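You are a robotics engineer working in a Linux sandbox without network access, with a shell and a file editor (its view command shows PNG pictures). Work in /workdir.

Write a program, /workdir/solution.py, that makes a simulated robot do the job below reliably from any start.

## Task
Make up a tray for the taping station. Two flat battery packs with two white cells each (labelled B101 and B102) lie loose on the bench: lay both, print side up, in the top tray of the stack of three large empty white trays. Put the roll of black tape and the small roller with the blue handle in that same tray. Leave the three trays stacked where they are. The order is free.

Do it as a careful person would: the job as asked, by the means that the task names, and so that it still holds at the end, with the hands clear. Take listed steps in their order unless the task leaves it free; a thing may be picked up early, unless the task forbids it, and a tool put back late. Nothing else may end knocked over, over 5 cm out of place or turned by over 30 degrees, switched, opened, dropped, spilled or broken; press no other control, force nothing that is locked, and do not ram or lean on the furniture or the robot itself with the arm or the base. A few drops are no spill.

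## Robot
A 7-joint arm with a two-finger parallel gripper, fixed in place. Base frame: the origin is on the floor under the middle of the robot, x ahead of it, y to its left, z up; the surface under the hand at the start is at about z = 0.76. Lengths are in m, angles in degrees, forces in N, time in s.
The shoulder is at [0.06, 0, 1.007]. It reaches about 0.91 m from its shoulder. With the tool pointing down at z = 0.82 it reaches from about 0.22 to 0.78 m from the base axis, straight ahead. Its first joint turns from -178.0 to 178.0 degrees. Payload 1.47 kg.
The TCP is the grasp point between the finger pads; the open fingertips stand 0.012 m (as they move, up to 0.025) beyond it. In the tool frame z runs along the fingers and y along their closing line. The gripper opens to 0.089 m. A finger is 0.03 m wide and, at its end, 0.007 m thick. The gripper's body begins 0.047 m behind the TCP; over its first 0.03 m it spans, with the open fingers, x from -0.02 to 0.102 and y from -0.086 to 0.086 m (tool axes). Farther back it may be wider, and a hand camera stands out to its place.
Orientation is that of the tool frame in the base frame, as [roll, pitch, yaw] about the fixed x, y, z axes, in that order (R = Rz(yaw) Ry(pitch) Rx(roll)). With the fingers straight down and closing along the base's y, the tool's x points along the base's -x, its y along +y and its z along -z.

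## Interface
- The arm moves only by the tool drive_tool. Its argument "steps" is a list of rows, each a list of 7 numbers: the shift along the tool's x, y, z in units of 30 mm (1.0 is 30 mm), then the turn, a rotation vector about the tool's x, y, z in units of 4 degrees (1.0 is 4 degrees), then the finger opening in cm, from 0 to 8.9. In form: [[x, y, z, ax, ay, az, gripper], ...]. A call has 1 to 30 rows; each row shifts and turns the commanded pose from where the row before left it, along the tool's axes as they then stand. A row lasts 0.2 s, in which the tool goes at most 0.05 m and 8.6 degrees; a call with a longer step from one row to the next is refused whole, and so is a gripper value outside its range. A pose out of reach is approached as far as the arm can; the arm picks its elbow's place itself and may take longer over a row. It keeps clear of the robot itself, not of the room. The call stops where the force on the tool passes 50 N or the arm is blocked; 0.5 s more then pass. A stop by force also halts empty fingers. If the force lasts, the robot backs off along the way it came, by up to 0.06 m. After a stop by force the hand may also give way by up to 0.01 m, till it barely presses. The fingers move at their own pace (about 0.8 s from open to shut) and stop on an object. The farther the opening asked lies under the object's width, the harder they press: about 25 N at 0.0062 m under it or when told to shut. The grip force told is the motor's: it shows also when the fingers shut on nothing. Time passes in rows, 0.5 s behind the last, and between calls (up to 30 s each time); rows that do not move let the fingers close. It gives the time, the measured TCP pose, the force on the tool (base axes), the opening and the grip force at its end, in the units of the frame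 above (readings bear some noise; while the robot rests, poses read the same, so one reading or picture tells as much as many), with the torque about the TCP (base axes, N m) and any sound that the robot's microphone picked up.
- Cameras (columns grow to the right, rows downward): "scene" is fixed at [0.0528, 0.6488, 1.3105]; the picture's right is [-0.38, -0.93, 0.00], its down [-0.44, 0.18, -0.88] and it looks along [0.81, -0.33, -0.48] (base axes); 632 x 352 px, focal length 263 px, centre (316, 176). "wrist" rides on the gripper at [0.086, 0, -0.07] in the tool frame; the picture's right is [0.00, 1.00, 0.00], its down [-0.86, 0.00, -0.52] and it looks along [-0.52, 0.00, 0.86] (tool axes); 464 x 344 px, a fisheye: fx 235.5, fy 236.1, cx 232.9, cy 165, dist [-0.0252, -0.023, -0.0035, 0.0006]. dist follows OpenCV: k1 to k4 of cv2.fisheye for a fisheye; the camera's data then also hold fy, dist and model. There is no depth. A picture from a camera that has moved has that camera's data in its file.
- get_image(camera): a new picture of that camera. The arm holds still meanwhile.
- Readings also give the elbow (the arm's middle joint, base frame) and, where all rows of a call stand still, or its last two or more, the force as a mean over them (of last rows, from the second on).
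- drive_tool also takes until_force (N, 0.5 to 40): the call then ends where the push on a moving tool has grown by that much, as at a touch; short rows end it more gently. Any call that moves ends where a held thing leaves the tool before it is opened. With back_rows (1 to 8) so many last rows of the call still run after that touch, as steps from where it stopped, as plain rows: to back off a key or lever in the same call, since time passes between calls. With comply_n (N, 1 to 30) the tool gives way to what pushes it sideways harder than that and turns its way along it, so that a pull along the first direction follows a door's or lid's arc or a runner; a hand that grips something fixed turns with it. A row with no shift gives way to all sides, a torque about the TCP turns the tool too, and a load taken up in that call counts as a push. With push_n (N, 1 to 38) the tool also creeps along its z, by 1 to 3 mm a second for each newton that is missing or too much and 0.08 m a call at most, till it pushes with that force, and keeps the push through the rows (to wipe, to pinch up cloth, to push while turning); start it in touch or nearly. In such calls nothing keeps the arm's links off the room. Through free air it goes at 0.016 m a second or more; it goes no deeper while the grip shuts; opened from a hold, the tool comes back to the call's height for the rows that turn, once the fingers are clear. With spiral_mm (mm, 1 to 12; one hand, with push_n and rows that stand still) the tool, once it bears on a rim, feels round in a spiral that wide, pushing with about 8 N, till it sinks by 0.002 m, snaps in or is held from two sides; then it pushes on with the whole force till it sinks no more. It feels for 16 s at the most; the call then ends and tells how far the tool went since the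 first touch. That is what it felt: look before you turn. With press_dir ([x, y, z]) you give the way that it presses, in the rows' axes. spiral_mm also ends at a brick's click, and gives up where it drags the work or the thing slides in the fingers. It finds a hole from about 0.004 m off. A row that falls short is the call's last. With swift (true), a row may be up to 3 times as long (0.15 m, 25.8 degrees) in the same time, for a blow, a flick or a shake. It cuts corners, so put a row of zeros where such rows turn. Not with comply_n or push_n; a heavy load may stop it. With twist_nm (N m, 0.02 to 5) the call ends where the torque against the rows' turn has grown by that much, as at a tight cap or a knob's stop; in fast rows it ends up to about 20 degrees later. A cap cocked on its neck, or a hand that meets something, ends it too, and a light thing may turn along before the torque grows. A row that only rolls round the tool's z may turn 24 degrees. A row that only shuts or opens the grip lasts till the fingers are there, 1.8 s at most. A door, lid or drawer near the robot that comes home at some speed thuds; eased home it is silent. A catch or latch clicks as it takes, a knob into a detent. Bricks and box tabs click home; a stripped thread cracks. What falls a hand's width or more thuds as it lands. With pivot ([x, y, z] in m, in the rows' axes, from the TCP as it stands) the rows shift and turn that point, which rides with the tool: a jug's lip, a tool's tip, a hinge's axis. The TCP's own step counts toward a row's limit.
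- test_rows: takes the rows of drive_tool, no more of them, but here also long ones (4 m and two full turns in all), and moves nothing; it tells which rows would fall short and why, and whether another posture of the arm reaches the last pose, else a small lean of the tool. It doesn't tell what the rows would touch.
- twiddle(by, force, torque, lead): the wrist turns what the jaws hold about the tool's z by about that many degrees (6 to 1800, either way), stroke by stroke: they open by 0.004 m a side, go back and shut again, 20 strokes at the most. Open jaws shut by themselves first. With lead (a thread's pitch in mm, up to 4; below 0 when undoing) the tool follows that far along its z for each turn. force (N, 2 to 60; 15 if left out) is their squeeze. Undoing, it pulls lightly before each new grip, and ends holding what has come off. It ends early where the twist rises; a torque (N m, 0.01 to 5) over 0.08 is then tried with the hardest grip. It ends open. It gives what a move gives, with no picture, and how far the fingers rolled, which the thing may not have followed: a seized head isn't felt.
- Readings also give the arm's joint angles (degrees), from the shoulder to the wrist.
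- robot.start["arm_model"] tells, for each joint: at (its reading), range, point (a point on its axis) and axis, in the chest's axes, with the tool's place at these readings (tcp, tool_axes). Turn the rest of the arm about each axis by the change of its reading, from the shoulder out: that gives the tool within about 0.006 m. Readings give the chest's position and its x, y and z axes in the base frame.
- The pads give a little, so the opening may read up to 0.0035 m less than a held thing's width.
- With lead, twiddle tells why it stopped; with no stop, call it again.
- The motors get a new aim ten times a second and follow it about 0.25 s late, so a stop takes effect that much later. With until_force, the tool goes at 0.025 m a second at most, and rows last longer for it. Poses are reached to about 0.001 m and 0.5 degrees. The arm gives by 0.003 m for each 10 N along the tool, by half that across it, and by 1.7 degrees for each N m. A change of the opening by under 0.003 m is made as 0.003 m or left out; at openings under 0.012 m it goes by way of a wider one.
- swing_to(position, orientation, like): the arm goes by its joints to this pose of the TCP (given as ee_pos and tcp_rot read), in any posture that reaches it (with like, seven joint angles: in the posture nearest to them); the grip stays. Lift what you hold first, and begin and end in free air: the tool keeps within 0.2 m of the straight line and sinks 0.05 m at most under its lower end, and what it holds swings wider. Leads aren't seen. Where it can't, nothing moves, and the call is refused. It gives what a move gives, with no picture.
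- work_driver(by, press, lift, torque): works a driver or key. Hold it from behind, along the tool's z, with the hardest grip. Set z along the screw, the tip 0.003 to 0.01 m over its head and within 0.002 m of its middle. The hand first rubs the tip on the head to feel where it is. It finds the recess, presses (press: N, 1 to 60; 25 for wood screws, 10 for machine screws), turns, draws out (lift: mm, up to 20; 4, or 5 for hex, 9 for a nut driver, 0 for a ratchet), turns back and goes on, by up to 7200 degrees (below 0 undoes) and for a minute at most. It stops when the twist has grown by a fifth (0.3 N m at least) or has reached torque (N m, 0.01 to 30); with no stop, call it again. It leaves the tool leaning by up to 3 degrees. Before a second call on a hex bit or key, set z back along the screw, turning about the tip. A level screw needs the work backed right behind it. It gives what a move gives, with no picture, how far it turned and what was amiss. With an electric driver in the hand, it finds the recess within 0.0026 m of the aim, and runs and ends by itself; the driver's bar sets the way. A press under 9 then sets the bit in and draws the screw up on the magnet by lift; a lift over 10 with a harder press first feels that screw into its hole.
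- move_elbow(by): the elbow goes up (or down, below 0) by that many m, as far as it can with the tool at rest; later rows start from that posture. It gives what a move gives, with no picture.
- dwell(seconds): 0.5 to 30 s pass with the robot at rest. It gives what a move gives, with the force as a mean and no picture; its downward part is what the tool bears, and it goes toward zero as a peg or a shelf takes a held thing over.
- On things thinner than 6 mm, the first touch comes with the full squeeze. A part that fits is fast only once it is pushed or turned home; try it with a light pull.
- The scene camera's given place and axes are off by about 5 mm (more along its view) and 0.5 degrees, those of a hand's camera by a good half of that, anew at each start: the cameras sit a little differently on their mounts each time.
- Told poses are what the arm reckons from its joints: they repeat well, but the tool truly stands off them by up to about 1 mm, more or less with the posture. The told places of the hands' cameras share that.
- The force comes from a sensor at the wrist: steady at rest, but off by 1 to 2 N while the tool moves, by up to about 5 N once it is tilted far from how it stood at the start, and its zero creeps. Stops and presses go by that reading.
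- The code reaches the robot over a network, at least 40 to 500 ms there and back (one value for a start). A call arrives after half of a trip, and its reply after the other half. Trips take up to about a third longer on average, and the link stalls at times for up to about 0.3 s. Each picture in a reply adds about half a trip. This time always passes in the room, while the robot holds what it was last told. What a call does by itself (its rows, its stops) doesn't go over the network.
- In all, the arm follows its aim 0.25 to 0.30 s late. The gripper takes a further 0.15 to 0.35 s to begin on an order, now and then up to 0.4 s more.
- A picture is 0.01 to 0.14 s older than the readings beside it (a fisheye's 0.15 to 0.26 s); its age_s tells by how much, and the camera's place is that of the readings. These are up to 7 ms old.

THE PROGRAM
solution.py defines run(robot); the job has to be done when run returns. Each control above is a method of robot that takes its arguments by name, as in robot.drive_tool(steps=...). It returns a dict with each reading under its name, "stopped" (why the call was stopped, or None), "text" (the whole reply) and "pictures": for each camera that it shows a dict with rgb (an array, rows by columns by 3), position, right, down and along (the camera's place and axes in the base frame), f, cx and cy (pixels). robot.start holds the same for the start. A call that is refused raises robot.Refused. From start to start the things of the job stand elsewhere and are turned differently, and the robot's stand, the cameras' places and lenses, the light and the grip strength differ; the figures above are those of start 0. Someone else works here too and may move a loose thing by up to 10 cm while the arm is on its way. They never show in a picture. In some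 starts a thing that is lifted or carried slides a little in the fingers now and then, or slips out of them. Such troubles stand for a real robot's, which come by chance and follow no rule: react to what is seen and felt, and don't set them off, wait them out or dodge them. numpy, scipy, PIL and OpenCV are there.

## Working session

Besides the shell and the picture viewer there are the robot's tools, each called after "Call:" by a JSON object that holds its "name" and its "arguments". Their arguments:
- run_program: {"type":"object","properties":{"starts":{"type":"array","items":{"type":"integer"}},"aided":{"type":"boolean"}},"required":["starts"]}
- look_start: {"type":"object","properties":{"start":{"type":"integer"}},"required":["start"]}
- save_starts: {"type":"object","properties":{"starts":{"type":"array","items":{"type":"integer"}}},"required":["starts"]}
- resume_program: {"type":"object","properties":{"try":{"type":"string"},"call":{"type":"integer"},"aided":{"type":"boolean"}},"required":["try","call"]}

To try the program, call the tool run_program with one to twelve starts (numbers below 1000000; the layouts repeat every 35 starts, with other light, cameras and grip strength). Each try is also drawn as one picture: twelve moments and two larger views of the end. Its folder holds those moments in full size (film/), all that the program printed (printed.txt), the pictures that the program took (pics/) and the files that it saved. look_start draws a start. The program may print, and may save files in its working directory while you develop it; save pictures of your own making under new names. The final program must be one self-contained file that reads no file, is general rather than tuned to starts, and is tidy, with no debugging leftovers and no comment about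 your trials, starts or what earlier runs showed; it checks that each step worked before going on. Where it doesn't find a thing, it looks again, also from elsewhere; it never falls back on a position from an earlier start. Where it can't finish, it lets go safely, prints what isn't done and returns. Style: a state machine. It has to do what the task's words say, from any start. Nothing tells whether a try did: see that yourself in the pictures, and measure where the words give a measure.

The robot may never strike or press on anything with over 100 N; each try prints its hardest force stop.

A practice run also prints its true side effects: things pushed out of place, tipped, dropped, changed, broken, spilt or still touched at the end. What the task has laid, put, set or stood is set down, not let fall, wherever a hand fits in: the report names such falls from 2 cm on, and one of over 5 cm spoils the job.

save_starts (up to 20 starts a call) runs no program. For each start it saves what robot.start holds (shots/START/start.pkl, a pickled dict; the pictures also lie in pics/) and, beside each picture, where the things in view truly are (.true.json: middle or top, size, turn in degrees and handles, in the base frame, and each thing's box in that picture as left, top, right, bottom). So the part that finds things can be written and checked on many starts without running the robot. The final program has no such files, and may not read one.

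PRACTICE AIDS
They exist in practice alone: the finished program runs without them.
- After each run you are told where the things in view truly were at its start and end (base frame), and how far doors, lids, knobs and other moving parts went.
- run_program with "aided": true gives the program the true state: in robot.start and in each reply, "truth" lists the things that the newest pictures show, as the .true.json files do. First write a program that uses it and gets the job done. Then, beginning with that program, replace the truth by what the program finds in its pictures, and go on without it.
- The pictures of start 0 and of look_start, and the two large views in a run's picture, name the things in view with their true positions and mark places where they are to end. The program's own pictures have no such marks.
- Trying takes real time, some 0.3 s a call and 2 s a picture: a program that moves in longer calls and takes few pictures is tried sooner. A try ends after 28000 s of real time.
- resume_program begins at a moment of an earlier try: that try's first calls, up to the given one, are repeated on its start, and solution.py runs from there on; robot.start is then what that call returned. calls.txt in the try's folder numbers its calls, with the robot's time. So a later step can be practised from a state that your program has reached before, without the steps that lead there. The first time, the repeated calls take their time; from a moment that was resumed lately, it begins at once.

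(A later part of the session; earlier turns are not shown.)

Call:
{"name": "run_program", "arguments": {"starts": [1,4,9,14,19,25,29,33,22,17,6,30], "aided": true}}

```text
start 1: the program ran to its end; ended at 30 s after 26 calls; force stops 0; side effects: none; picture: runs/012_start1/film.png
truly, at the start (base frame, m): plain battery pack middle [0.638, 0.33, 0.763], turned -49.0 degrees; large tray middle [0.765, -0.095, 0.794], turned -90.0 degrees; plain battery pack middle [0.58, -0.538, 0.763], turned 54.0 degrees; insulating tape middle [0.545, 0.121, 0.769], turned 127.0 degrees; tape roller middle [0.643, -0.344, 0.769], turned 164.0 degrees; laid tape strip middle [0.702, 0.316, 0.766], turned -49.0 degrees
truly, at the end (base frame, m): plain battery pack middle [0.638, 0.33, 0.763], turned -49.0 degrees; large tray middle [0.765, -0.095, 0.794], turned -90.0 degrees; plain battery pack middle [0.58, -0.538, 0.763], turned 54.0 degrees; insulating tape middle [0.545, 0.121, 0.769], turned 127.0 degrees; tape roller middle [0.643, -0.344, 0.769], turned 164.0 degrees; roller wheel middle [0.58, -0.325, 0.772], turned to 0.0 degrees (shut 0.0, open 360.0); lead of pack b one zero one middle [0.572, -0.441, 0.762], turned to -0.9 degrees (shut 0.0, open 90.0); laid tape strip middle [0.578, -0.473, 0.766], turned 54.0 degrees; tape strip middle [0.784, -0.342, 0.761], turned -89.0 degrees; tape strip middle [0.782, -0.272, 0.761], turned -89.0 degrees; tape strip middle [0.802, -0.342, 0.761], turned -89.0 degrees; tape strip middle [0.8, -0.271, 0.761], turned -89.0 degrees; tape strip middle [0.82, -0.341, 0.761], turned -89.0 degrees; tape strip middle [0.818, -0.271, 0.761], turned -89.0 degrees; tape strip middle [0.838, -0.341,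 0.761], turned -89.0 degrees; tape strip middle [0.836, -0.27, 0.761], turned -89.0 degrees
truly, parts that move: roller wheel turns from 0 (shut) to 360 (open) degrees: 0 at the start, 0 to 0 on the way, 0 at the end; lead of pack b one zero two turns from 0 (shut) to 90 (open) degrees: -0.9 at the start, -0.9 to -0.9 on the way, -0.9 at the end; lead of pack b one zero seven turns from 0 (shut) to 90 (open) degrees: -0.4 at the start, -0.4 to -0.4 on the way, -0.4 at the end; left margin of the part-used tape sheet turns from 0 (shut) to 90 (open) degrees: -0 at the start, -0 to -0 on the way, -0 at the end; lead of pack b one zero one turns from 0 (shut) to 90 (open) degrees: -0.9 at the start, -0.9 to -0.9 on the way, -0.9 at the end; right margin of the tape sheet turns from 0 (shut) to 90 (open) degrees: -0 at the start, -0 to -0 on the way, -0 at the end

start 4: the program crashed; ended at 0 s after 1 calls; force stops 0; side effects: none; picture: runs/012_start4/film.png
truly, at the start (base frame, m): plain battery pack middle [0.478, 0.371, 0.763], turned -167.0 degrees; large tray middle [0.665, -0.095, 0.794], turned -90.0 degrees; plain battery pack middle [0.563, -0.599, 0.763], turned 178.0 degrees; insulating tape middle [0.536, 0.127, 0.769], turned -69.0 degrees; tape roller middle [0.628, -0.338, 0.769], turned -89.0 degrees; large battery tray middle [0.665, -0.095, 0.781], turned -90.0 degrees; large battery tray middle [0.665, -0.095, 0.768], turned -90.0 degrees; tape strip middle [0.682, -0.272, 0.761], turned -89.0 degrees; tape strip middle [0.7, -0.271, 0.761], turned -89.0 degrees; tape strip middle [0.684, -0.342, 0.761], turned -89.0 degrees; tape strip middle [0.718, -0.271, 0.761], turned -89.0 degrees; tape strip middle [0.702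, -0.342, 0.761], turned -89.0 degrees; tape strip middle [0.736, -0.27, 0.761], turned -89.0 degrees; tape strip middle [0.72, -0.341, 0.761], turned -89.0 degrees; tape strip middle [0.754, -0.27, 0.761], turned -89.0 degrees; tape strip middle [0.738, -0.341, 0.761], turned -89.0 degrees
truly, at the end (base frame, m): plain battery pack middle [0.478, 0.371, 0.763], turned -167.0 degrees; large tray middle [0.665, -0.095, 0.794], turned -90.0 degrees; plain battery pack middle [0.563, -0.599, 0.763], turned 178.0 degrees; insulating tape middle [0.536, 0.127, 0.769], turned -69.0 degrees; tape roller middle [0.628, -0.338, 0.769], turned -89.0 degrees; large battery tray middle [0.665, -0.095, 0.781], turned -90.0 degrees; large battery tray middle [0.665, -0.095, 0.768], turned -90.0 degrees; tape strip middle [0.682, -0.272, 0.761], turned -89.0 degrees; tape strip middle [0.7, -0.271, 0.761], turned -89.0 degrees; tape strip middle [0.684, -0.342, 0.761], turned -89.0 degrees; tape strip middle [0.718, -0.271, 0.761], turned -89.0 degrees; tape strip middle [0.702, -0.342, 0.761], turned -89.0 degrees; tape strip middle [0.736, -0.27, 0.761], turned -89.0 degrees; tape strip middle [0.72, -0.341, 0.761], turned -89.0 degrees; tape strip middle [0.754, -0.27, 0.761], turned -89.0 degrees; tape strip middle [0.738, -0.341, 0.761], turned -89.0 degrees
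Traceback (most recent call last):
  File "solution.py", line 244, in _call
    return self._read(control(**arguments))
                      ~~~~~~~^^^^^^^^^^^^^
Refused: it found no way there; nothing moved

The above exception was the direct cause of the following exception:

Traceback (most recent call last):
  File "solution.py", line 364, in run
    go(at_height(a.shoulder,0.39)+heading(az)*0.36,from_above(az,0.75));snap('survey')
    ~~^^^^^^^^^^^^^^^^^^^^^^^^^^^^^^^^^^^^^^^^^^^^^^^^^^^^^^^^^^^^^^^^^
  File "solution.py", line 356, in go
    a.swing(P[0][1],[at_height(a.place,z),at_height(p,z)]);return True
    ~~~~~~~^^^^^^^^^^^^^^^^^^^^^^^^^^^^^^^^^^^^^^^^^^^^^^^
  File "solution.py", line 340, in swing
    stopped = self._call(self.robot.swing_to, position=place.tolist(),
  File "solution.py", line 246, in _call
    raise Setback(f"a move was refused: {refusal}") from refusal
<run_path>.Setback: a move was refused: it found no way there; nothing moved

start 9: the program ran to its end; ended at 37 s after 27 calls; force stops 0; side effects: none; picture: runs/012_start9/film.png
truly, at the start (base frame, m): plain battery pack middle [0.212, 0.608, 0.763], turned 68.0 degrees; large tray middle [0.608, 0.403, 0.794], turned -45.0 degrees; plain battery pack middle [0.894, -0.036, 0.763], turned -55.0 degrees; insulating tape middle [0.302, 0.448, 0.769], turned 56.0 degrees; tape roller middle [0.701, 0.193, 0.769], turned -134.0 degrees; roller wheel middle [0.656, 0.146, 0.772], turned to 0.0 degrees (shut 0.0, open 360.0); large battery tray middle [0.608, 0.403, 0.781], turned -45.0 degrees; large battery tray middle [0.608, 0.403, 0.768], turned -45.0 degrees; tape strip middle [0.745, 0.291, 0.761], turned -43.0 degrees; tape strip middle [0.757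, 0.304, 0.761], turned -43.0 degrees; tape strip middle [0.77, 0.317, 0.761], turned -43.0 degrees; tape strip middle [0.796, 0.242, 0.761], turned -43.0 degrees; tape strip middle [0.782, 0.33, 0.761], turned -43.0 degrees; tape strip middle [0.809, 0.255, 0.761], turned -43.0 degrees; tape strip middle [0.795, 0.343, 0.761], turned -43.0 degrees; tape strip middle [0.821, 0.268, 0.761], turned -43.0 degrees
truly, at the end (base frame, m): plain battery pack middle [0.212, 0.608, 0.763], turned 68.0 degrees; large tray middle [0.608, 0.403, 0.794], turned -45.0 degrees; plain battery pack middle [0.894, -0.036, 0.763], turned -55.0 degrees; insulating tape middle [0.302, 0.448, 0.769], turned 56.0 degrees; tape roller middle [0.701, 0.193, 0.769], turned -134.0 degrees; roller wheel middle [0.656, 0.146, 0.772], turned to 0.0 degrees (shut 0.0, open 360.0); tape strip middle [0.745, 0.291, 0.761], turned -43.0 degrees; tape strip middle [0.796, 0.242, 0.761], turned -43.0 degrees; tape strip middle [0.757, 0.304, 0.761], turned -43.0 degrees; tape strip middle [0.809, 0.255, 0.761], turned -43.0 degrees; tape strip middle [0.77, 0.317, 0.761], turned -43.0 degrees; tape strip middle [0.821, 0.268, 0.761], turned -43.0 degrees; tape strip middle [0.782, 0.33, 0.761], turned -43.0 degrees; tape strip middle [0.833, 0.281, 0.761], turned -43.0 degrees; tape strip middle [0.795, 0.343, 0.761], turned -43.0 degrees; large battery tray middle [0.608, 0.403, 0.781], turned -45.0 degrees
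truly, parts that move: roller wheel turns from 0 (shut) to 360 (open) degrees: 0 at the start, 0 to 0 on the way, 0 at the end; lead of pack b one zero two turns from 0 (shut) to 90 (open) degrees: -0.9 at the start, -0.9 to -0.9 on the way, -0.9 at the end; lead of pack b one zero seven turns from 0 (shut) to 90 (open) degrees: -0.4 at the start, -0.4 to -0.4 on the way, -0.4 at the end; left margin of the part-used tape sheet turns from 0 (shut) to 90 (open) degrees: -0 at the start, -0 to -0 on the way, -0 at the end; lead of pack b one zero one turns from 0 (shut) to 90 (open) degrees: -0.9 at the start, -0.9 to -0.9 on the way, -0.9 at the end; probe clamp lever turns from -3 (shut) to 80 (open) degrees: 80 at the start, 80 to 80 on the way, 80 at the end; right margin of the tape sheet turns from 0 (shut) to 90 (open) degrees: -0 at the start, -0 to -0 on the way, -0 at the end

start 14: the program ran to its end; ended at 34 s after 27 calls; force stops 0; side effects: none; picture: runs/012_start14/film.png
truly, at the start (base frame, m): plain battery pack middle [0.206, 0.655, 0.763], turned 65.0 degrees; large tray middle [0.643, 0.439, 0.794], turned -45.0 degrees; plain battery pack middle [0.874, -0.058, 0.763], turned 56.0 degrees; insulating tape middle [0.379, 0.588, 0.769], turned -172.0 degrees; tape roller middle [0.837, 0.132, 0.769], turned 130.0 degrees
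truly, at the end (base frame, m): plain battery pack middle [0.206, 0.655, 0.763], turned 65.0 degrees; large tray middle [0.643, 0.439, 0.794], turned -45.0 degrees; plain battery pack middle [0.874, -0.058, 0.763], turned 56.0 degrees; insulating tape middle [0.379, 0.588, 0.769], turned -172.0 degrees; tape roller middle [0.837, 0.132, 0.769], turned 130.0 degrees; roller wheel middle [0.795, 0.181, 0.772], turned to -0.0 degrees (shut 0.0, open 360.0); lead of pack b one zero one middle [0.863, 0.039, 0.762], turned to -0.9 degrees (shut 0.0, open 90.0); laid tape strip middle [0.87, 0.008, 0.766], turned 56.0 degrees; tape strip middle [0.831, 0.277, 0.761], turned -43.0 degrees; tape strip middle [0.844, 0.29, 0.761], turned -43.0 degrees; tape strip middle [0.856, 0.304, 0.761], turned -43.0 degrees; tape strip middle [0.78, 0.326, 0.761], turned -43.0 degrees; tape strip middle [0.869, 0.317, 0.761], turned -43.0 degrees; tape strip middle [0.793, 0.339, 0.761], turned -43.0 degrees; right margin of the tape sheet middle [0.901, 0.311, 0.76], turned to -0.0 degrees (shut 0.0, open 90.0); tape strip middle [0.881, 0.33, 0.761], turned -43.0 degrees
truly, parts that move: lead of pack b one zero two turns from 0 (shut) to 90 (open) degrees: -0.9 at the start, -0.9 to -0.9 on the way, -0.9 at the end; lead of pack b one zero seven turns from 0 (shut) to 90 (open) degrees: -0.4 at the start, -0.4 to -0.4 on the way, -0.4 at the end; left margin of the part-used tape sheet turns from 0 (shut) to 90 (open) degrees: -0 at the start, -0 to -0 on the way, -0 at the end; roller wheel turns from 0 (shut) to 360 (open) degrees: -0 at the start, -0 to -0 on the way, -0 at the end; lead of pack b one zero one turns from 0 (shut) to 90 (open) degrees: -0.9 at the start, -0.9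 to -0.9 on the way, -0.9 at the end; probe clamp lever turns from -3 (shut) to 80 (open) degrees: 80 at the start, 80 to 80 on the way, 80 at the end; right margin of the tape sheet turns from 0 (shut) to 90 (open) degrees: -0 at the start, -0 to -0 on the way, -0 at the end

start 19: the program ran to its end; ended at 35 s after 26 calls; force stops 0; side effects: none; picture: runs/012_start19/film.png
truly, at the start (base frame, m): plain battery pack middle [0.53, 0.16, 0.763], turned -90.0 degrees; large tray middle [0.715, -0.145, 0.794], turned -90.0 degrees; plain battery pack middle [0.548, -0.608, 0.763], turned 70.0 degrees; insulating tape middle [0.664, 0.153, 0.769], turned 72.0 degrees; tape roller middle [0.682, -0.571, 0.769], turned -99.0 degrees; laid tape strip middle [0.57, 0.108, 0.766], turned -90.0 degrees; lead of pack b one zero two middle [0.593, 0.086, 0.762], turned to -0.9 degrees (shut 0.0, open 90.0); large battery tray middle [0.715, -0.145, 0.781], turned -90.0 degrees; large battery tray middle [0.715, -0.145, 0.768], turned -90.0 degrees; carrier pad middle [0.842, 0.178, 0.771], turned -90.0 degrees; laptop base middle [0.842, 0.178, 0.788], turned -90.0 degrees
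truly, at the end (base frame, m): plain battery pack middle [0.53, 0.16, 0.763], turned -90.0 degrees; large tray middle [0.715, -0.145, 0.794], turned -90.0 degrees; plain battery pack middle [0.548, -0.608, 0.763], turned 70.0 degrees; insulating tape middle [0.664, 0.153, 0.769], turned 72.0 degrees; tape roller middle [0.682, -0.571, 0.769], turned -99.0 degrees; roller wheel middle [0.672, -0.635, 0.772], turned to 0.0 degrees (shut 0.0, open 360.0); laid tape strip middle [0.529, -0.546, 0.766], turned 70.0 degrees; lead of pack b one zero one middle [0.515, -0.517, 0.762], turned to -0.9 degrees (shut 0.0, open 90.0); tape strip middle [0.734, -0.392, 0.761], turned -89.0 degrees; tape strip middle [0.752, -0.392, 0.761], turned -89.0 degrees; tape strip middle [0.77, -0.391, 0.761], turned -89.0 degrees; right margin of the tape sheet middle [0.807, -0.418, 0.76], turned to -0.0 degrees (shut 0.0, open 90.0); tape strip middle [0.788, -0.391, 0.761], turned -89.0 degrees; tape strip middle [0.806, -0.39, 0.761], turned -89.0 degrees; tape strip middle [0.732, -0.322, 0.761], turned -89.0 degrees; tape strip middle [0.824, -0.39, 0.761], turned -89.0 degrees
truly, parts that move: lead of pack b one zero two turns from 0 (shut) to 90 (open) degrees: -0.9 at the start, -0.9 to -0.9 on the way, -0.9 at the end; lead of pack b one zero seven turns from 0 (shut) to 90 (open) degrees: -0.4 at the start, -0.4 to -0.4 on the way, -0.4 at the end; roller wheel turns from 0 (shut) to 360 (open) degrees: 0 at the start, 0 to 0 on the way, 0 at the end; right margin of the tape sheet turns from 0 (shut) to 90 (open) degrees: -0 at the start, -0 to -0 on the way, -0 at the end; lead of pack b one zero one turns from 0 (shut) to 90 (open) degrees: -0.9 at the start, -0.9 to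 -0.9 on the way, -0.9 at the end

start 25: the program crashed; ended at 23 s after 21 calls; force stops 0; side effects: none; picture: runs/012_start25/film.png
truly, at the start (base frame, m): plain battery pack middle [0.402, 0.545, 0.763], turned -56.0 degrees; large tray middle [0.515, 0.105, 0.794], turned -90.0 degrees; plain battery pack middle [0.383, -0.478, 0.763], turned 23.0 degrees; insulating tape middle [0.45, 0.343, 0.769], turned -2.0 degrees; tape roller middle [0.458, -0.302, 0.769], turned 59.0 degrees; large battery tray middle [0.515, 0.105, 0.781], turned -90.0 degrees; large battery tray middle [0.515, 0.105, 0.768], turned -90.0 degrees; tape strip middle [0.532, -0.072, 0.761], turned -89.0 degrees; tape strip middle [0.55, -0.071, 0.761], turned -89.0 degrees; tape strip middle [0.568, -0.071, 0.761], turned -89.0 degrees; tape strip middle [0.586, -0.07, 0.761], turned -89.0 degrees; tape strip middle [0.604, -0.07, 0.761], turned -89.0 degrees; tape strip middle [0.622, -0.069, 0.761], turned -89.0 degrees; tape strip middle [0.64, -0.069, 0.761], turned -89.0 degrees; tape strip middle [0.534, -0.142, 0.761], turned -89.0 degrees; tape sheet middle [0.605, -0.105, 0.76], turned -89.0 degrees
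truly, at the end (base frame, m): plain battery pack middle [0.402, 0.545, 0.763], turned -56.0 degrees; large tray middle [0.515, 0.105, 0.794], turned -90.0 degrees; plain battery pack middle [0.383, -0.478, 0.763], turned 23.0 degrees; insulating tape middle [0.45, 0.343, 0.769], turned -2.0 degrees; tape roller middle [0.458, -0.302, 0.769], turned 59.0 degrees; large battery tray middle [0.515, 0.105, 0.781], turned -90.0 degrees; large battery tray middle [0.515, 0.105, 0.768], turned -90.0 degrees; tape strip middle [0.532, -0.072, 0.761], turned -89.0 degrees; tape strip middle [0.55, -0.071, 0.761], turned -89.0 degrees
truly, parts that move: lead of pack b one zero two turns from 0 (shut) to 90 (open) degrees: -0.9 at the start, -0.9 to -0.9 on the way, -0.9 at the end; lead of pack b one zero seven turns from 0 (shut) to 90 (open) degrees: -0.4 at the start, -0.4 to -0.4 on the way, -0.4 at the end
Traceback (most recent call last):
  File "solution.py", line 244, in _call
    return self._read(control(**arguments))
                      ~~~~~~~^^^^^^^^^^^^^
Refused: it found no way there; nothing moved

The above exception was the direct cause of the following exception:

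Traceback (most recent call last):
  File "solution.py", line 371, in run
    if i==2: view(c-0.14*n+0.42*u,0.42,'right')
             ~~~~^^^^^^^^^^^^^^^^^^^^^^^^^^^^^^
  File "solution.py", line 361, in view
    if a.spare_reach(p,R)>0.02 and go(p,R): return snap(tag)
                                   ~~^^^^^
  File "solution.py", line 356, in go
    a.swing(P[0][1],[at_height(a.place,z),at_height(p,z)]);return True
    ~~~~~~~^^^^^^^^^^^^^^^^^^^^^^^^^^^^^^^^^^^^^^^^^^^^^^^
  File "solution.py", line 340, in swing
    stopped = self._call(self.robot.swing_to, position=place.tolist(),
  File "solution.py", line 246, in _call
    raise Setback(f"a move was refused: {refusal}") from refusal
<run_path>.Setback: a move was refused: it found no way there; nothing moved

start 29: the program ran to its end; ended at 40 s after 27 calls; force stops 0; side effects: none; picture: runs/012_start29/film.png
truly, at the start (base frame, m): plain battery pack middle [0.049, 0.627, 0.763], turned 143.0 degrees; large tray middle [0.431, 0.368, 0.794], turned -45.0 degrees; plain battery pack middle [0.54, 0.092, 0.763], turned 51.0 degrees; insulating tape middle [0.128, 0.397, 0.769], turned -65.0 degrees; tape roller middle [0.739, 0.045, 0.769], turned 147.0 degrees; laid tape strip middle [0.542, 0.157, 0.766], turned 51.0 degrees; roller wheel middle [0.684, 0.08, 0.772], turned to -0.0 degrees (shut 0.0, open 360.0); lead of pack b one zero one middle [0.538, 0.189, 0.762], turned to -0.9 degrees (shut 0.0, open 90.0); tape strip middle [0.619, 0.207, 0.761], turned -43.0 degrees; tape strip middle [0.632, 0.22, 0.761], turned -43.0 degrees; tape strip middle [0.568, 0.255, 0.761], turned -43.0 degrees; tape strip middle [0.644, 0.233, 0.761], turned -43.0 degrees; tape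 strip middle [0.581, 0.268, 0.761], turned -43.0 degrees; tape strip middle [0.657, 0.246, 0.761], turned -43.0 degrees; tape strip middle [0.593, 0.281, 0.761], turned -43.0 degrees; tape strip middle [0.669, 0.259, 0.761], turned -43.0 degrees
truly, at the end (base frame, m): plain battery pack middle [0.049, 0.627, 0.763], turned 143.0 degrees; large tray middle [0.431, 0.368, 0.794], turned -45.0 degrees; plain battery pack middle [0.54, 0.092, 0.763], turned 51.0 degrees; insulating tape middle [0.128, 0.397, 0.769], turned -65.0 degrees; tape roller middle [0.739, 0.045, 0.769], turned 147.0 degrees; roller wheel middle [0.684, 0.08, 0.772], turned to -0.0 degrees (shut 0.0, open 360.0); tape strip middle [0.619, 0.207, 0.761], turned -43.0 degrees; laid tape strip middle [0.542, 0.157, 0.766], turned 51.0 degrees; tape strip middle [0.632, 0.22, 0.761], turned -43.0 degrees; tape strip middle [0.644, 0.233, 0.761], turned -43.0 degrees; right margin of the tape sheet middle [0.689, 0.24, 0.76], turned to -0.0 degrees (shut 0.0, open 90.0); tape strip middle [0.657, 0.246, 0.761], turned -43.0 degrees; tape strip middle [0.669, 0.259, 0.761], turned -43.0 degrees; tape strip middle [0.681, 0.272, 0.761], turned -43.0 degrees; tape strip middle [0.568, 0.255, 0.761], turned -43.0 degrees; tape strip middle [0.694, 0.285, 0.761], turned -43.0 degrees
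truly, parts that move: roller wheel turns from 0 (shut) to 360 (open) degrees: -0 at the start, -0 to -0 on the way, -0 at the end; lead of pack b one zero one turns from 0 (shut) to 90 (open) degrees: -0.9 at the start, -0.9 to -0.9 on the way, -0.9 at the end; lead of pack b one zero two turns from 0 (shut) to 90 (open) degrees: -0.9 at the start, -0.9 to -0.9 on the way, -0.9 at the end; lead of pack b one zero seven turns from 0 (shut) to 90 (open) degrees: -0.4 at the start, -0.4 to -0.4 on the way, -0.4 at the end; left margin of the part-used tape sheet turns from 0 (shut) to 90 (open) degrees: -0 at the start, -0 to -0 on the way, -0 at the end; right margin of the tape sheet turns from 0 (shut) to 90 (open) degrees: -0 at the start, -0 to -0 on the way, -0 at the end

start 33: the program ran to its end; ended at 32 s after 27 calls; force stops 0; side effects: none; picture: runs/012_start33/film.png
truly, at the start (base frame, m): plain battery pack middle [0.035, 0.581, 0.763], turned -31.0 degrees; large tray middle [0.431, 0.439, 0.794], turned -45.0 degrees; plain battery pack middle [0.72, -0.01, 0.763], turned -48.0 degrees; insulating tape middle [0.07, 0.73, 0.769], turned -5.0 degrees; tape roller middle [0.612, 0.233, 0.769], turned -45.0 degrees; laid tape strip middle [0.1, 0.589, 0.766], turned -31.0 degrees; lead of pack b one zero two middle [0.131, 0.597, 0.762], turned to -0.9 degrees (shut 0.0, open 90.0); large battery tray middle [0.431, 0.439, 0.781], turned -45.0 degrees; large battery tray middle [0.431, 0.439, 0.768], turned -45.0 degrees
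truly, at the end (base frame, m): plain battery pack middle [0.035, 0.581, 0.763], turned -31.0 degrees; large tray middle [0.431, 0.439, 0.794], turned -45.0 degrees; plain battery pack middle [0.72, -0.01, 0.763], turned -48.0 degrees; insulating tape middle [0.07, 0.73, 0.769], turned -5.0 degrees; tape roller middle [0.612, 0.233, 0.769], turned -45.0 degrees; roller wheel middle [0.658, 0.187, 0.772], turned to -0.0 degrees (shut 0.0, open 360.0); tape strip middle [0.619, 0.277, 0.761], turned -43.0 degrees; tape strip middle [0.632, 0.29, 0.761], turned -43.0 degrees; tape strip middle [0.568, 0.326, 0.761], turned -43.0 degrees; tape strip middle [0.644, 0.303, 0.761], turned -43.0 degrees; tape strip middle [0.581, 0.339, 0.761], turned -43.0 degrees; tape strip middle [0.657, 0.316, 0.761], turned -43.0 degrees; tape strip middle [0.593, 0.352, 0.761], turned -43.0 degrees; tape strip middle [0.605, 0.365, 0.761], turned -43.0 degrees; tape strip middle [0.669, 0.33, 0.761], turned -43.0 degrees; right margin of the tape sheet middle [0.689, 0.31, 0.76], turned to -0.0 degrees (shut 0.0, open 90.0)
truly, parts that move: lead of pack b one zero two turns from 0 (shut) to 90 (open) degrees: -0.9 at the start, -0.9 to -0.9 on the way, -0.9 at the end; lead of pack b one zero seven turns from 0 (shut) to 90 (open) degrees: -0.4 at the start, -0.4 to -0.4 on the way, -0.4 at the end; left margin of the part-used tape sheet turns from 0 (shut) to 90 (open) degrees: -0 at the start, -0 to -0 on the way, -0 at the end; roller wheel turns from 0 (shut) to 360 (open) degrees: -0 at the start, -0 to -0 on the way, -0 at the end; lead of pack b one zero one turns from 0 (shut) to 90 (open) degrees: -0.9 at the start, -0.9 to -0.9 on the way, -0.9 at the end; probe clamp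 lever turns from -3 (shut) to 80 (open) degrees: 80 at the start, 80 to 80 on the way, 80 at the end; right margin of the tape sheet turns from 0 (shut) to 90 (open) degrees: -0 at the start, -0 to -0 on the way, -0 at the end

start 22: the program ran to its end; ended at 32 s after 28 calls; force stops 0; side effects: none; picture: runs/012_start22/film.png
truly, at the start (base frame, m): plain battery pack middle [0.616, 0.424, 0.763], turned -160.0 degrees; large tray middle [0.765, -0.045, 0.794], turned -90.0 degrees; plain battery pack middle [0.677, -0.478, 0.763], turned -91.0 degrees; insulating tape middle [0.686, 0.213, 0.769], turned 36.0 degrees; tape roller middle [0.546, -0.358, 0.769], turned -62.0 degrees; laid tape strip middle [0.581, 0.369, 0.766], turned -160.0 degrees
truly, at the end (base frame, m): plain battery pack middle [0.616, 0.424, 0.763], turned -160.0 degrees; large tray middle [0.765, -0.045, 0.794], turned -90.0 degrees; plain battery pack middle [0.677, -0.478, 0.763], turned -91.0 degrees; insulating tape middle [0.686, 0.213, 0.769], turned 36.0 degrees; tape roller middle [0.546, -0.358, 0.769], turned -62.0 degrees; roller wheel middle [0.577, -0.415, 0.772], turned to -0.0 degrees (shut 0.0, open 360.0); tape strip middle [0.784, -0.292, 0.761], turned -89.0 degrees; laid tape strip middle [0.716, -0.531, 0.766], turned -91.0 degrees; tape strip middle [0.782, -0.222, 0.761], turned -89.0 degrees; tape strip middle [0.802, -0.292, 0.761], turned -89.0 degrees; tape strip middle [0.8, -0.221, 0.761], turned -89.0 degrees; tape strip middle [0.82, -0.291, 0.761], turned -89.0 degrees; lead of pack b one zero one middle [0.739, -0.553, 0.762], turned to -0.9 degrees (shut 0.0, open 90.0); tape strip middle [0.818, -0.221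, 0.761], turned -89.0 degrees; tape strip middle [0.838, -0.291, 0.761], turned -89.0 degrees; tape strip middle [0.836, -0.22, 0.761], turned -89.0 degrees
truly, parts that move: lead of pack b one zero two turns from 0 (shut) to 90 (open) degrees: -0.9 at the start, -0.9 to -0.9 on the way, -0.9 at the end; lead of pack b one zero seven turns from 0 (shut) to 90 (open) degrees: -0.4 at the start, -0.4 to -0.4 on the way, -0.4 at the end; left margin of the part-used tape sheet turns from 0 (shut) to 90 (open) degrees: -0 at the start, -0 to -0 on the way, -0 at the end; roller wheel turns from 0 (shut) to 360 (open) degrees: -0 at the start, -0 to -0 on the way, -0 at the end; lead of pack b one zero one turns from 0 (shut) to 90 (open) degrees: -0.9 at the start, -0.9 to -0.9 on the way, -0.9 at the end; right margin of the tape sheet turns from 0 (shut) to 90 (open) degrees: -0 at the start, -0 to -0 on the way, -0 at the end

start 17: the program ran to its end; ended at 32 s after 26 calls; force stops 0; side effects: none; picture: runs/012_start17/film.png
truly, at the start (base frame, m): plain battery pack middle [0.525, 0.359, 0.763], turned 36.0 degrees; large tray middle [0.715, -0.045, 0.794], turned -90.0 degrees; plain battery pack middle [0.577, -0.63, 0.763], turned -24.0 degrees; insulating tape middle [0.616, 0.201, 0.769], turned 163.0 degrees; tape roller middle [0.571, -0.367, 0.769], turned -23.0 degrees; large battery tray middle [0.715, -0.045, 0.781], turned -90.0 degrees; large battery tray middle [0.715, -0.045, 0.768], turned -90.0 degrees
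truly, at the end (base frame, m): plain battery pack middle [0.525, 0.359, 0.763], turned 36.0 degrees; large tray middle [0.715, -0.045, 0.794], turned -90.0 degrees; plain battery pack middle [0.577, -0.63, 0.763], turned -24.0 degrees; insulating tape middle [0.616, 0.201, 0.769], turned 163.0 degrees; tape roller middle [0.571, -0.367, 0.769], turned -23.0 degrees; roller wheel middle [0.631, -0.392, 0.772], turned to -0.0 degrees (shut 0.0, open 360.0); tape strip middle [0.734, -0.292, 0.761], turned -89.0 degrees; tape strip middle [0.752, -0.292, 0.761], turned -89.0 degrees; tape strip middle [0.732, -0.222, 0.761], turned -89.0 degrees; tape strip middle [0.77, -0.291, 0.761], turned -89.0 degrees; tape strip middle [0.75, -0.221, 0.761], turned -89.0 degrees; tape strip middle [0.788, -0.291, 0.761], turned -89.0 degrees; tape strip middle [0.768, -0.221, 0.761], turned -89.0 degrees; right margin of the tape sheet middle [0.807, -0.318, 0.76], turned to -0.0 degrees (shut 0.0, open 90.0); tape strip middle [0.806, -0.29, 0.761], turned -89.0 degrees; tape strip middle [0.786, -0.22, 0.761], turned -89.0 degrees
truly, parts that move: lead of pack b one zero two turns from 0 (shut) to 90 (open) degrees: -0.9 at the start, -0.9 to -0.9 on the way, -0.9 at the end; lead of pack b one zero seven turns from 0 (shut) to 90 (open) degrees: -0.4 at the start, -0.4 to -0.4 on the way, -0.4 at the end; roller wheel turns from 0 (shut) to 360 (open) degrees: -0 at the start, -0 to -0 on the way, -0 at the end; lead of pack b one zero one turns from 0 (shut) to 90 (open) degrees: -0.9 at the start, -0.9 to -0.9 on the way, -0.9 at the end; probe clamp lever turns from -3 (shut) to 80 (open) degrees: 80 at the start, 80 to 80 on the way, 80 at the end; right margin of the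 tape sheet turns from 0 (shut) to 90 (open) degrees: -0 at the start, -0 to -0 on the way, -0 at the end

start 6: the program ran to its end; ended at 37 s after 29 calls; force stops 0; side effects: none; picture: runs/012_start6/film.png
truly, at the start (base frame, m): plain battery pack middle [0.567, 0.414, 0.763], turned -148.0 degrees; large tray middle [0.715, -0.045, 0.794], turned -90.0 degrees; plain battery pack middle [0.546, -0.307, 0.763], turned -170.0 degrees; insulating tape middle [0.532, 0.241, 0.769], turned 11.0 degrees; tape roller middle [0.666, -0.456, 0.769], turned 161.0 degrees; large battery tray middle [0.715, -0.045, 0.781], turned -90.0 degrees; large battery tray middle [0.715, -0.045, 0.768], turned -90.0 degrees; lead of pack b one zero two middle [0.537, 0.321, 0.762], turned to -0.9 degrees (shut 0.0, open 90.0); tape strip middle [0.732, -0.222, 0.761], turned -89.0 degrees; laid tape strip middle [0.502, -0.355, 0.766], turned -170.0 degrees; tape strip middle [0.75, -0.221, 0.761], turned -89.0 degrees; laid tape strip middle [0.544, 0.353, 0.766], turned -148.0 degrees; tape strip middle [0.768, -0.221, 0.761], turned -89.0 degrees; lead of pack b one zero one middle [0.484, -0.382, 0.762], turned to -0.9 degrees (shut 0.0, open 90.0); tape strip middle [0.786, -0.22, 0.761], turned -89.0 degrees
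truly, at the end (base frame, m): plain battery pack middle [0.567, 0.414, 0.763], turned -148.0 degrees; large tray middle [0.715, -0.045, 0.794], turned -90.0 degrees; plain battery pack middle [0.546, -0.307, 0.763], turned -170.0 degrees; insulating tape middle [0.532, 0.241, 0.769], turned 11.0 degrees; tape roller middle [0.666, -0.456, 0.769], turned 161.0 degrees; roller wheel middle [0.604, -0.435, 0.772], turned to -0.0 degrees (shut 0.0, open 360.0); laid tape strip middle [0.502, -0.355, 0.766], turned -170.0 degrees; lead of pack b one zero one middle [0.484, -0.382, 0.762], turned to -0.9 degrees (shut 0.0, open 90.0); tape strip middle [0.734, -0.292, 0.761], turned -89.0 degrees; tape strip middle [0.752, -0.292, 0.761], turned -89.0 degrees; tape strip middle [0.77, -0.291, 0.761], turned -89.0 degrees; tape strip middle [0.788, -0.291, 0.761], turned -89.0 degrees; right margin of the tape sheet middle [0.807, -0.318, 0.76], turned to -0.0 degrees (shut 0.0, open 90.0); tape strip middle [0.806, -0.29, 0.761], turned -89.0 degrees; tape strip middle [0.732, -0.222, 0.761], turned -89.0 degrees; tape strip middle [0.75, -0.221, 0.761], turned -89.0 degrees
truly, parts that move: lead of pack b one zero two turns from 0 (shut) to 90 (open) degrees: -0.9 at the start, -0.9 to -0.9 on the way, -0.9 at the end; lead of pack b one zero one turns from 0 (shut) to 90 (open) degrees: -0.9 at the start, -0.9 to -0.9 on the way, -0.9 at the end; lead of pack b one zero seven turns from 0 (shut) to 90 (open) degrees: -0.4 at the start, -0.4 to -0.4 on the way, -0.4 at the end; left margin of the part-used tape sheet turns from 0 (shut) to 90 (open) degrees: -0 at the start, -0 to -0 on the way, -0 at the end; roller wheel turns from 0 (shut) to 360 (open) degrees: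 -0 at the start, -0 to -0 on the way, -0 at the end; right margin of the tape sheet turns from 0 (shut) to 90 (open) degrees: -0 at the start, -0 to -0 on the way, -0 at the end

start 30: the program ran to its end; ended at 27 s after 27 calls; force stops 0; side effects: none; picture: runs/012_start30/film.png
truly, at the start (base frame, m): plain battery pack middle [0.499, 0.229, 0.763], turned 102.0 degrees; large tray middle [0.715, -0.045, 0.794], turned -90.0 degrees; plain battery pack middle [0.57, -0.388, 0.763], turned -85.0 degrees; insulating tape middle [0.644, 0.239, 0.769], turned 82.0 degrees; tape roller middle [0.656, -0.417, 0.769], turned 89.0 degrees; laid tape strip middle [0.45, 0.272, 0.766], turned 102.0 degrees; lead of pack b one zero two middle [0.422, 0.288, 0.762], turned to -0.9 degrees (shut 0.0, open 90.0); large battery tray middle [0.715, -0.045, 0.781], turned -90.0 degrees; large battery tray middle [0.715, -0.045, 0.768], turned -90.0 degrees; tape strip middle [0.732, -0.222, 0.761], turned -89.0 degrees; tape strip middle [0.75, -0.221, 0.761], turned -89.0 degrees; tape strip middle [0.768, -0.221, 0.761], turned -89.0 degrees
truly, at the end (base frame, m): plain battery pack middle [0.499, 0.229, 0.763], turned 102.0 degrees; large tray middle [0.715, -0.045, 0.794], turned -90.0 degrees; plain battery pack middle [0.57, -0.388, 0.763], turned -85.0 degrees; insulating tape middle [0.644, 0.239, 0.769], turned 82.0 degrees; tape roller middle [0.656, -0.417, 0.769], turned 89.0 degrees; roller wheel middle [0.657, -0.352, 0.772], turned to 0.0 degrees (shut 0.0, open 360.0); laid tape strip middle [0.614, -0.436, 0.766], turned -85.0 degrees; lead of pack b one zero one middle [0.639, -0.456, 0.762], turned to -1.1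 degrees (shut 0.0, open 90.0); tape strip middle [0.734, -0.292, 0.761], turned -89.0 degrees; tape strip middle [0.752, -0.292, 0.761], turned -89.0 degrees; tape strip middle [0.77, -0.291, 0.761], turned -89.0 degrees; tape strip middle [0.788, -0.291, 0.761], turned -89.0 degrees; tape strip middle [0.732, -0.222, 0.761], turned -89.0 degrees; right margin of the tape sheet middle [0.807, -0.318, 0.76], turned to -0.0 degrees (shut 0.0, open 90.0); tape strip middle [0.75, -0.221, 0.761], turned -89.0 degrees; tape strip middle [0.806, -0.29, 0.761], turned -89.0 degrees
truly, parts that move: lead of pack b one zero two turns from 0 (shut) to 90 (open) degrees: -0.9 at the start, -0.9 to -0.9 on the way, -0.9 at the end; roller wheel turns from 0 (shut) to 360 (open) degrees: 0 at the start, 0 to 0 on the way, 0 at the end; lead of pack b one zero one turns from 0 (shut) to 90 (open) degrees: -1.1 at the start, -1.1 to -1.1 on the way, -1.1 at the end; right margin of the tape sheet turns from 0 (shut) to 90 (open) degrees: -0 at the start, -0 to -0 on the way, -0 at the end
```

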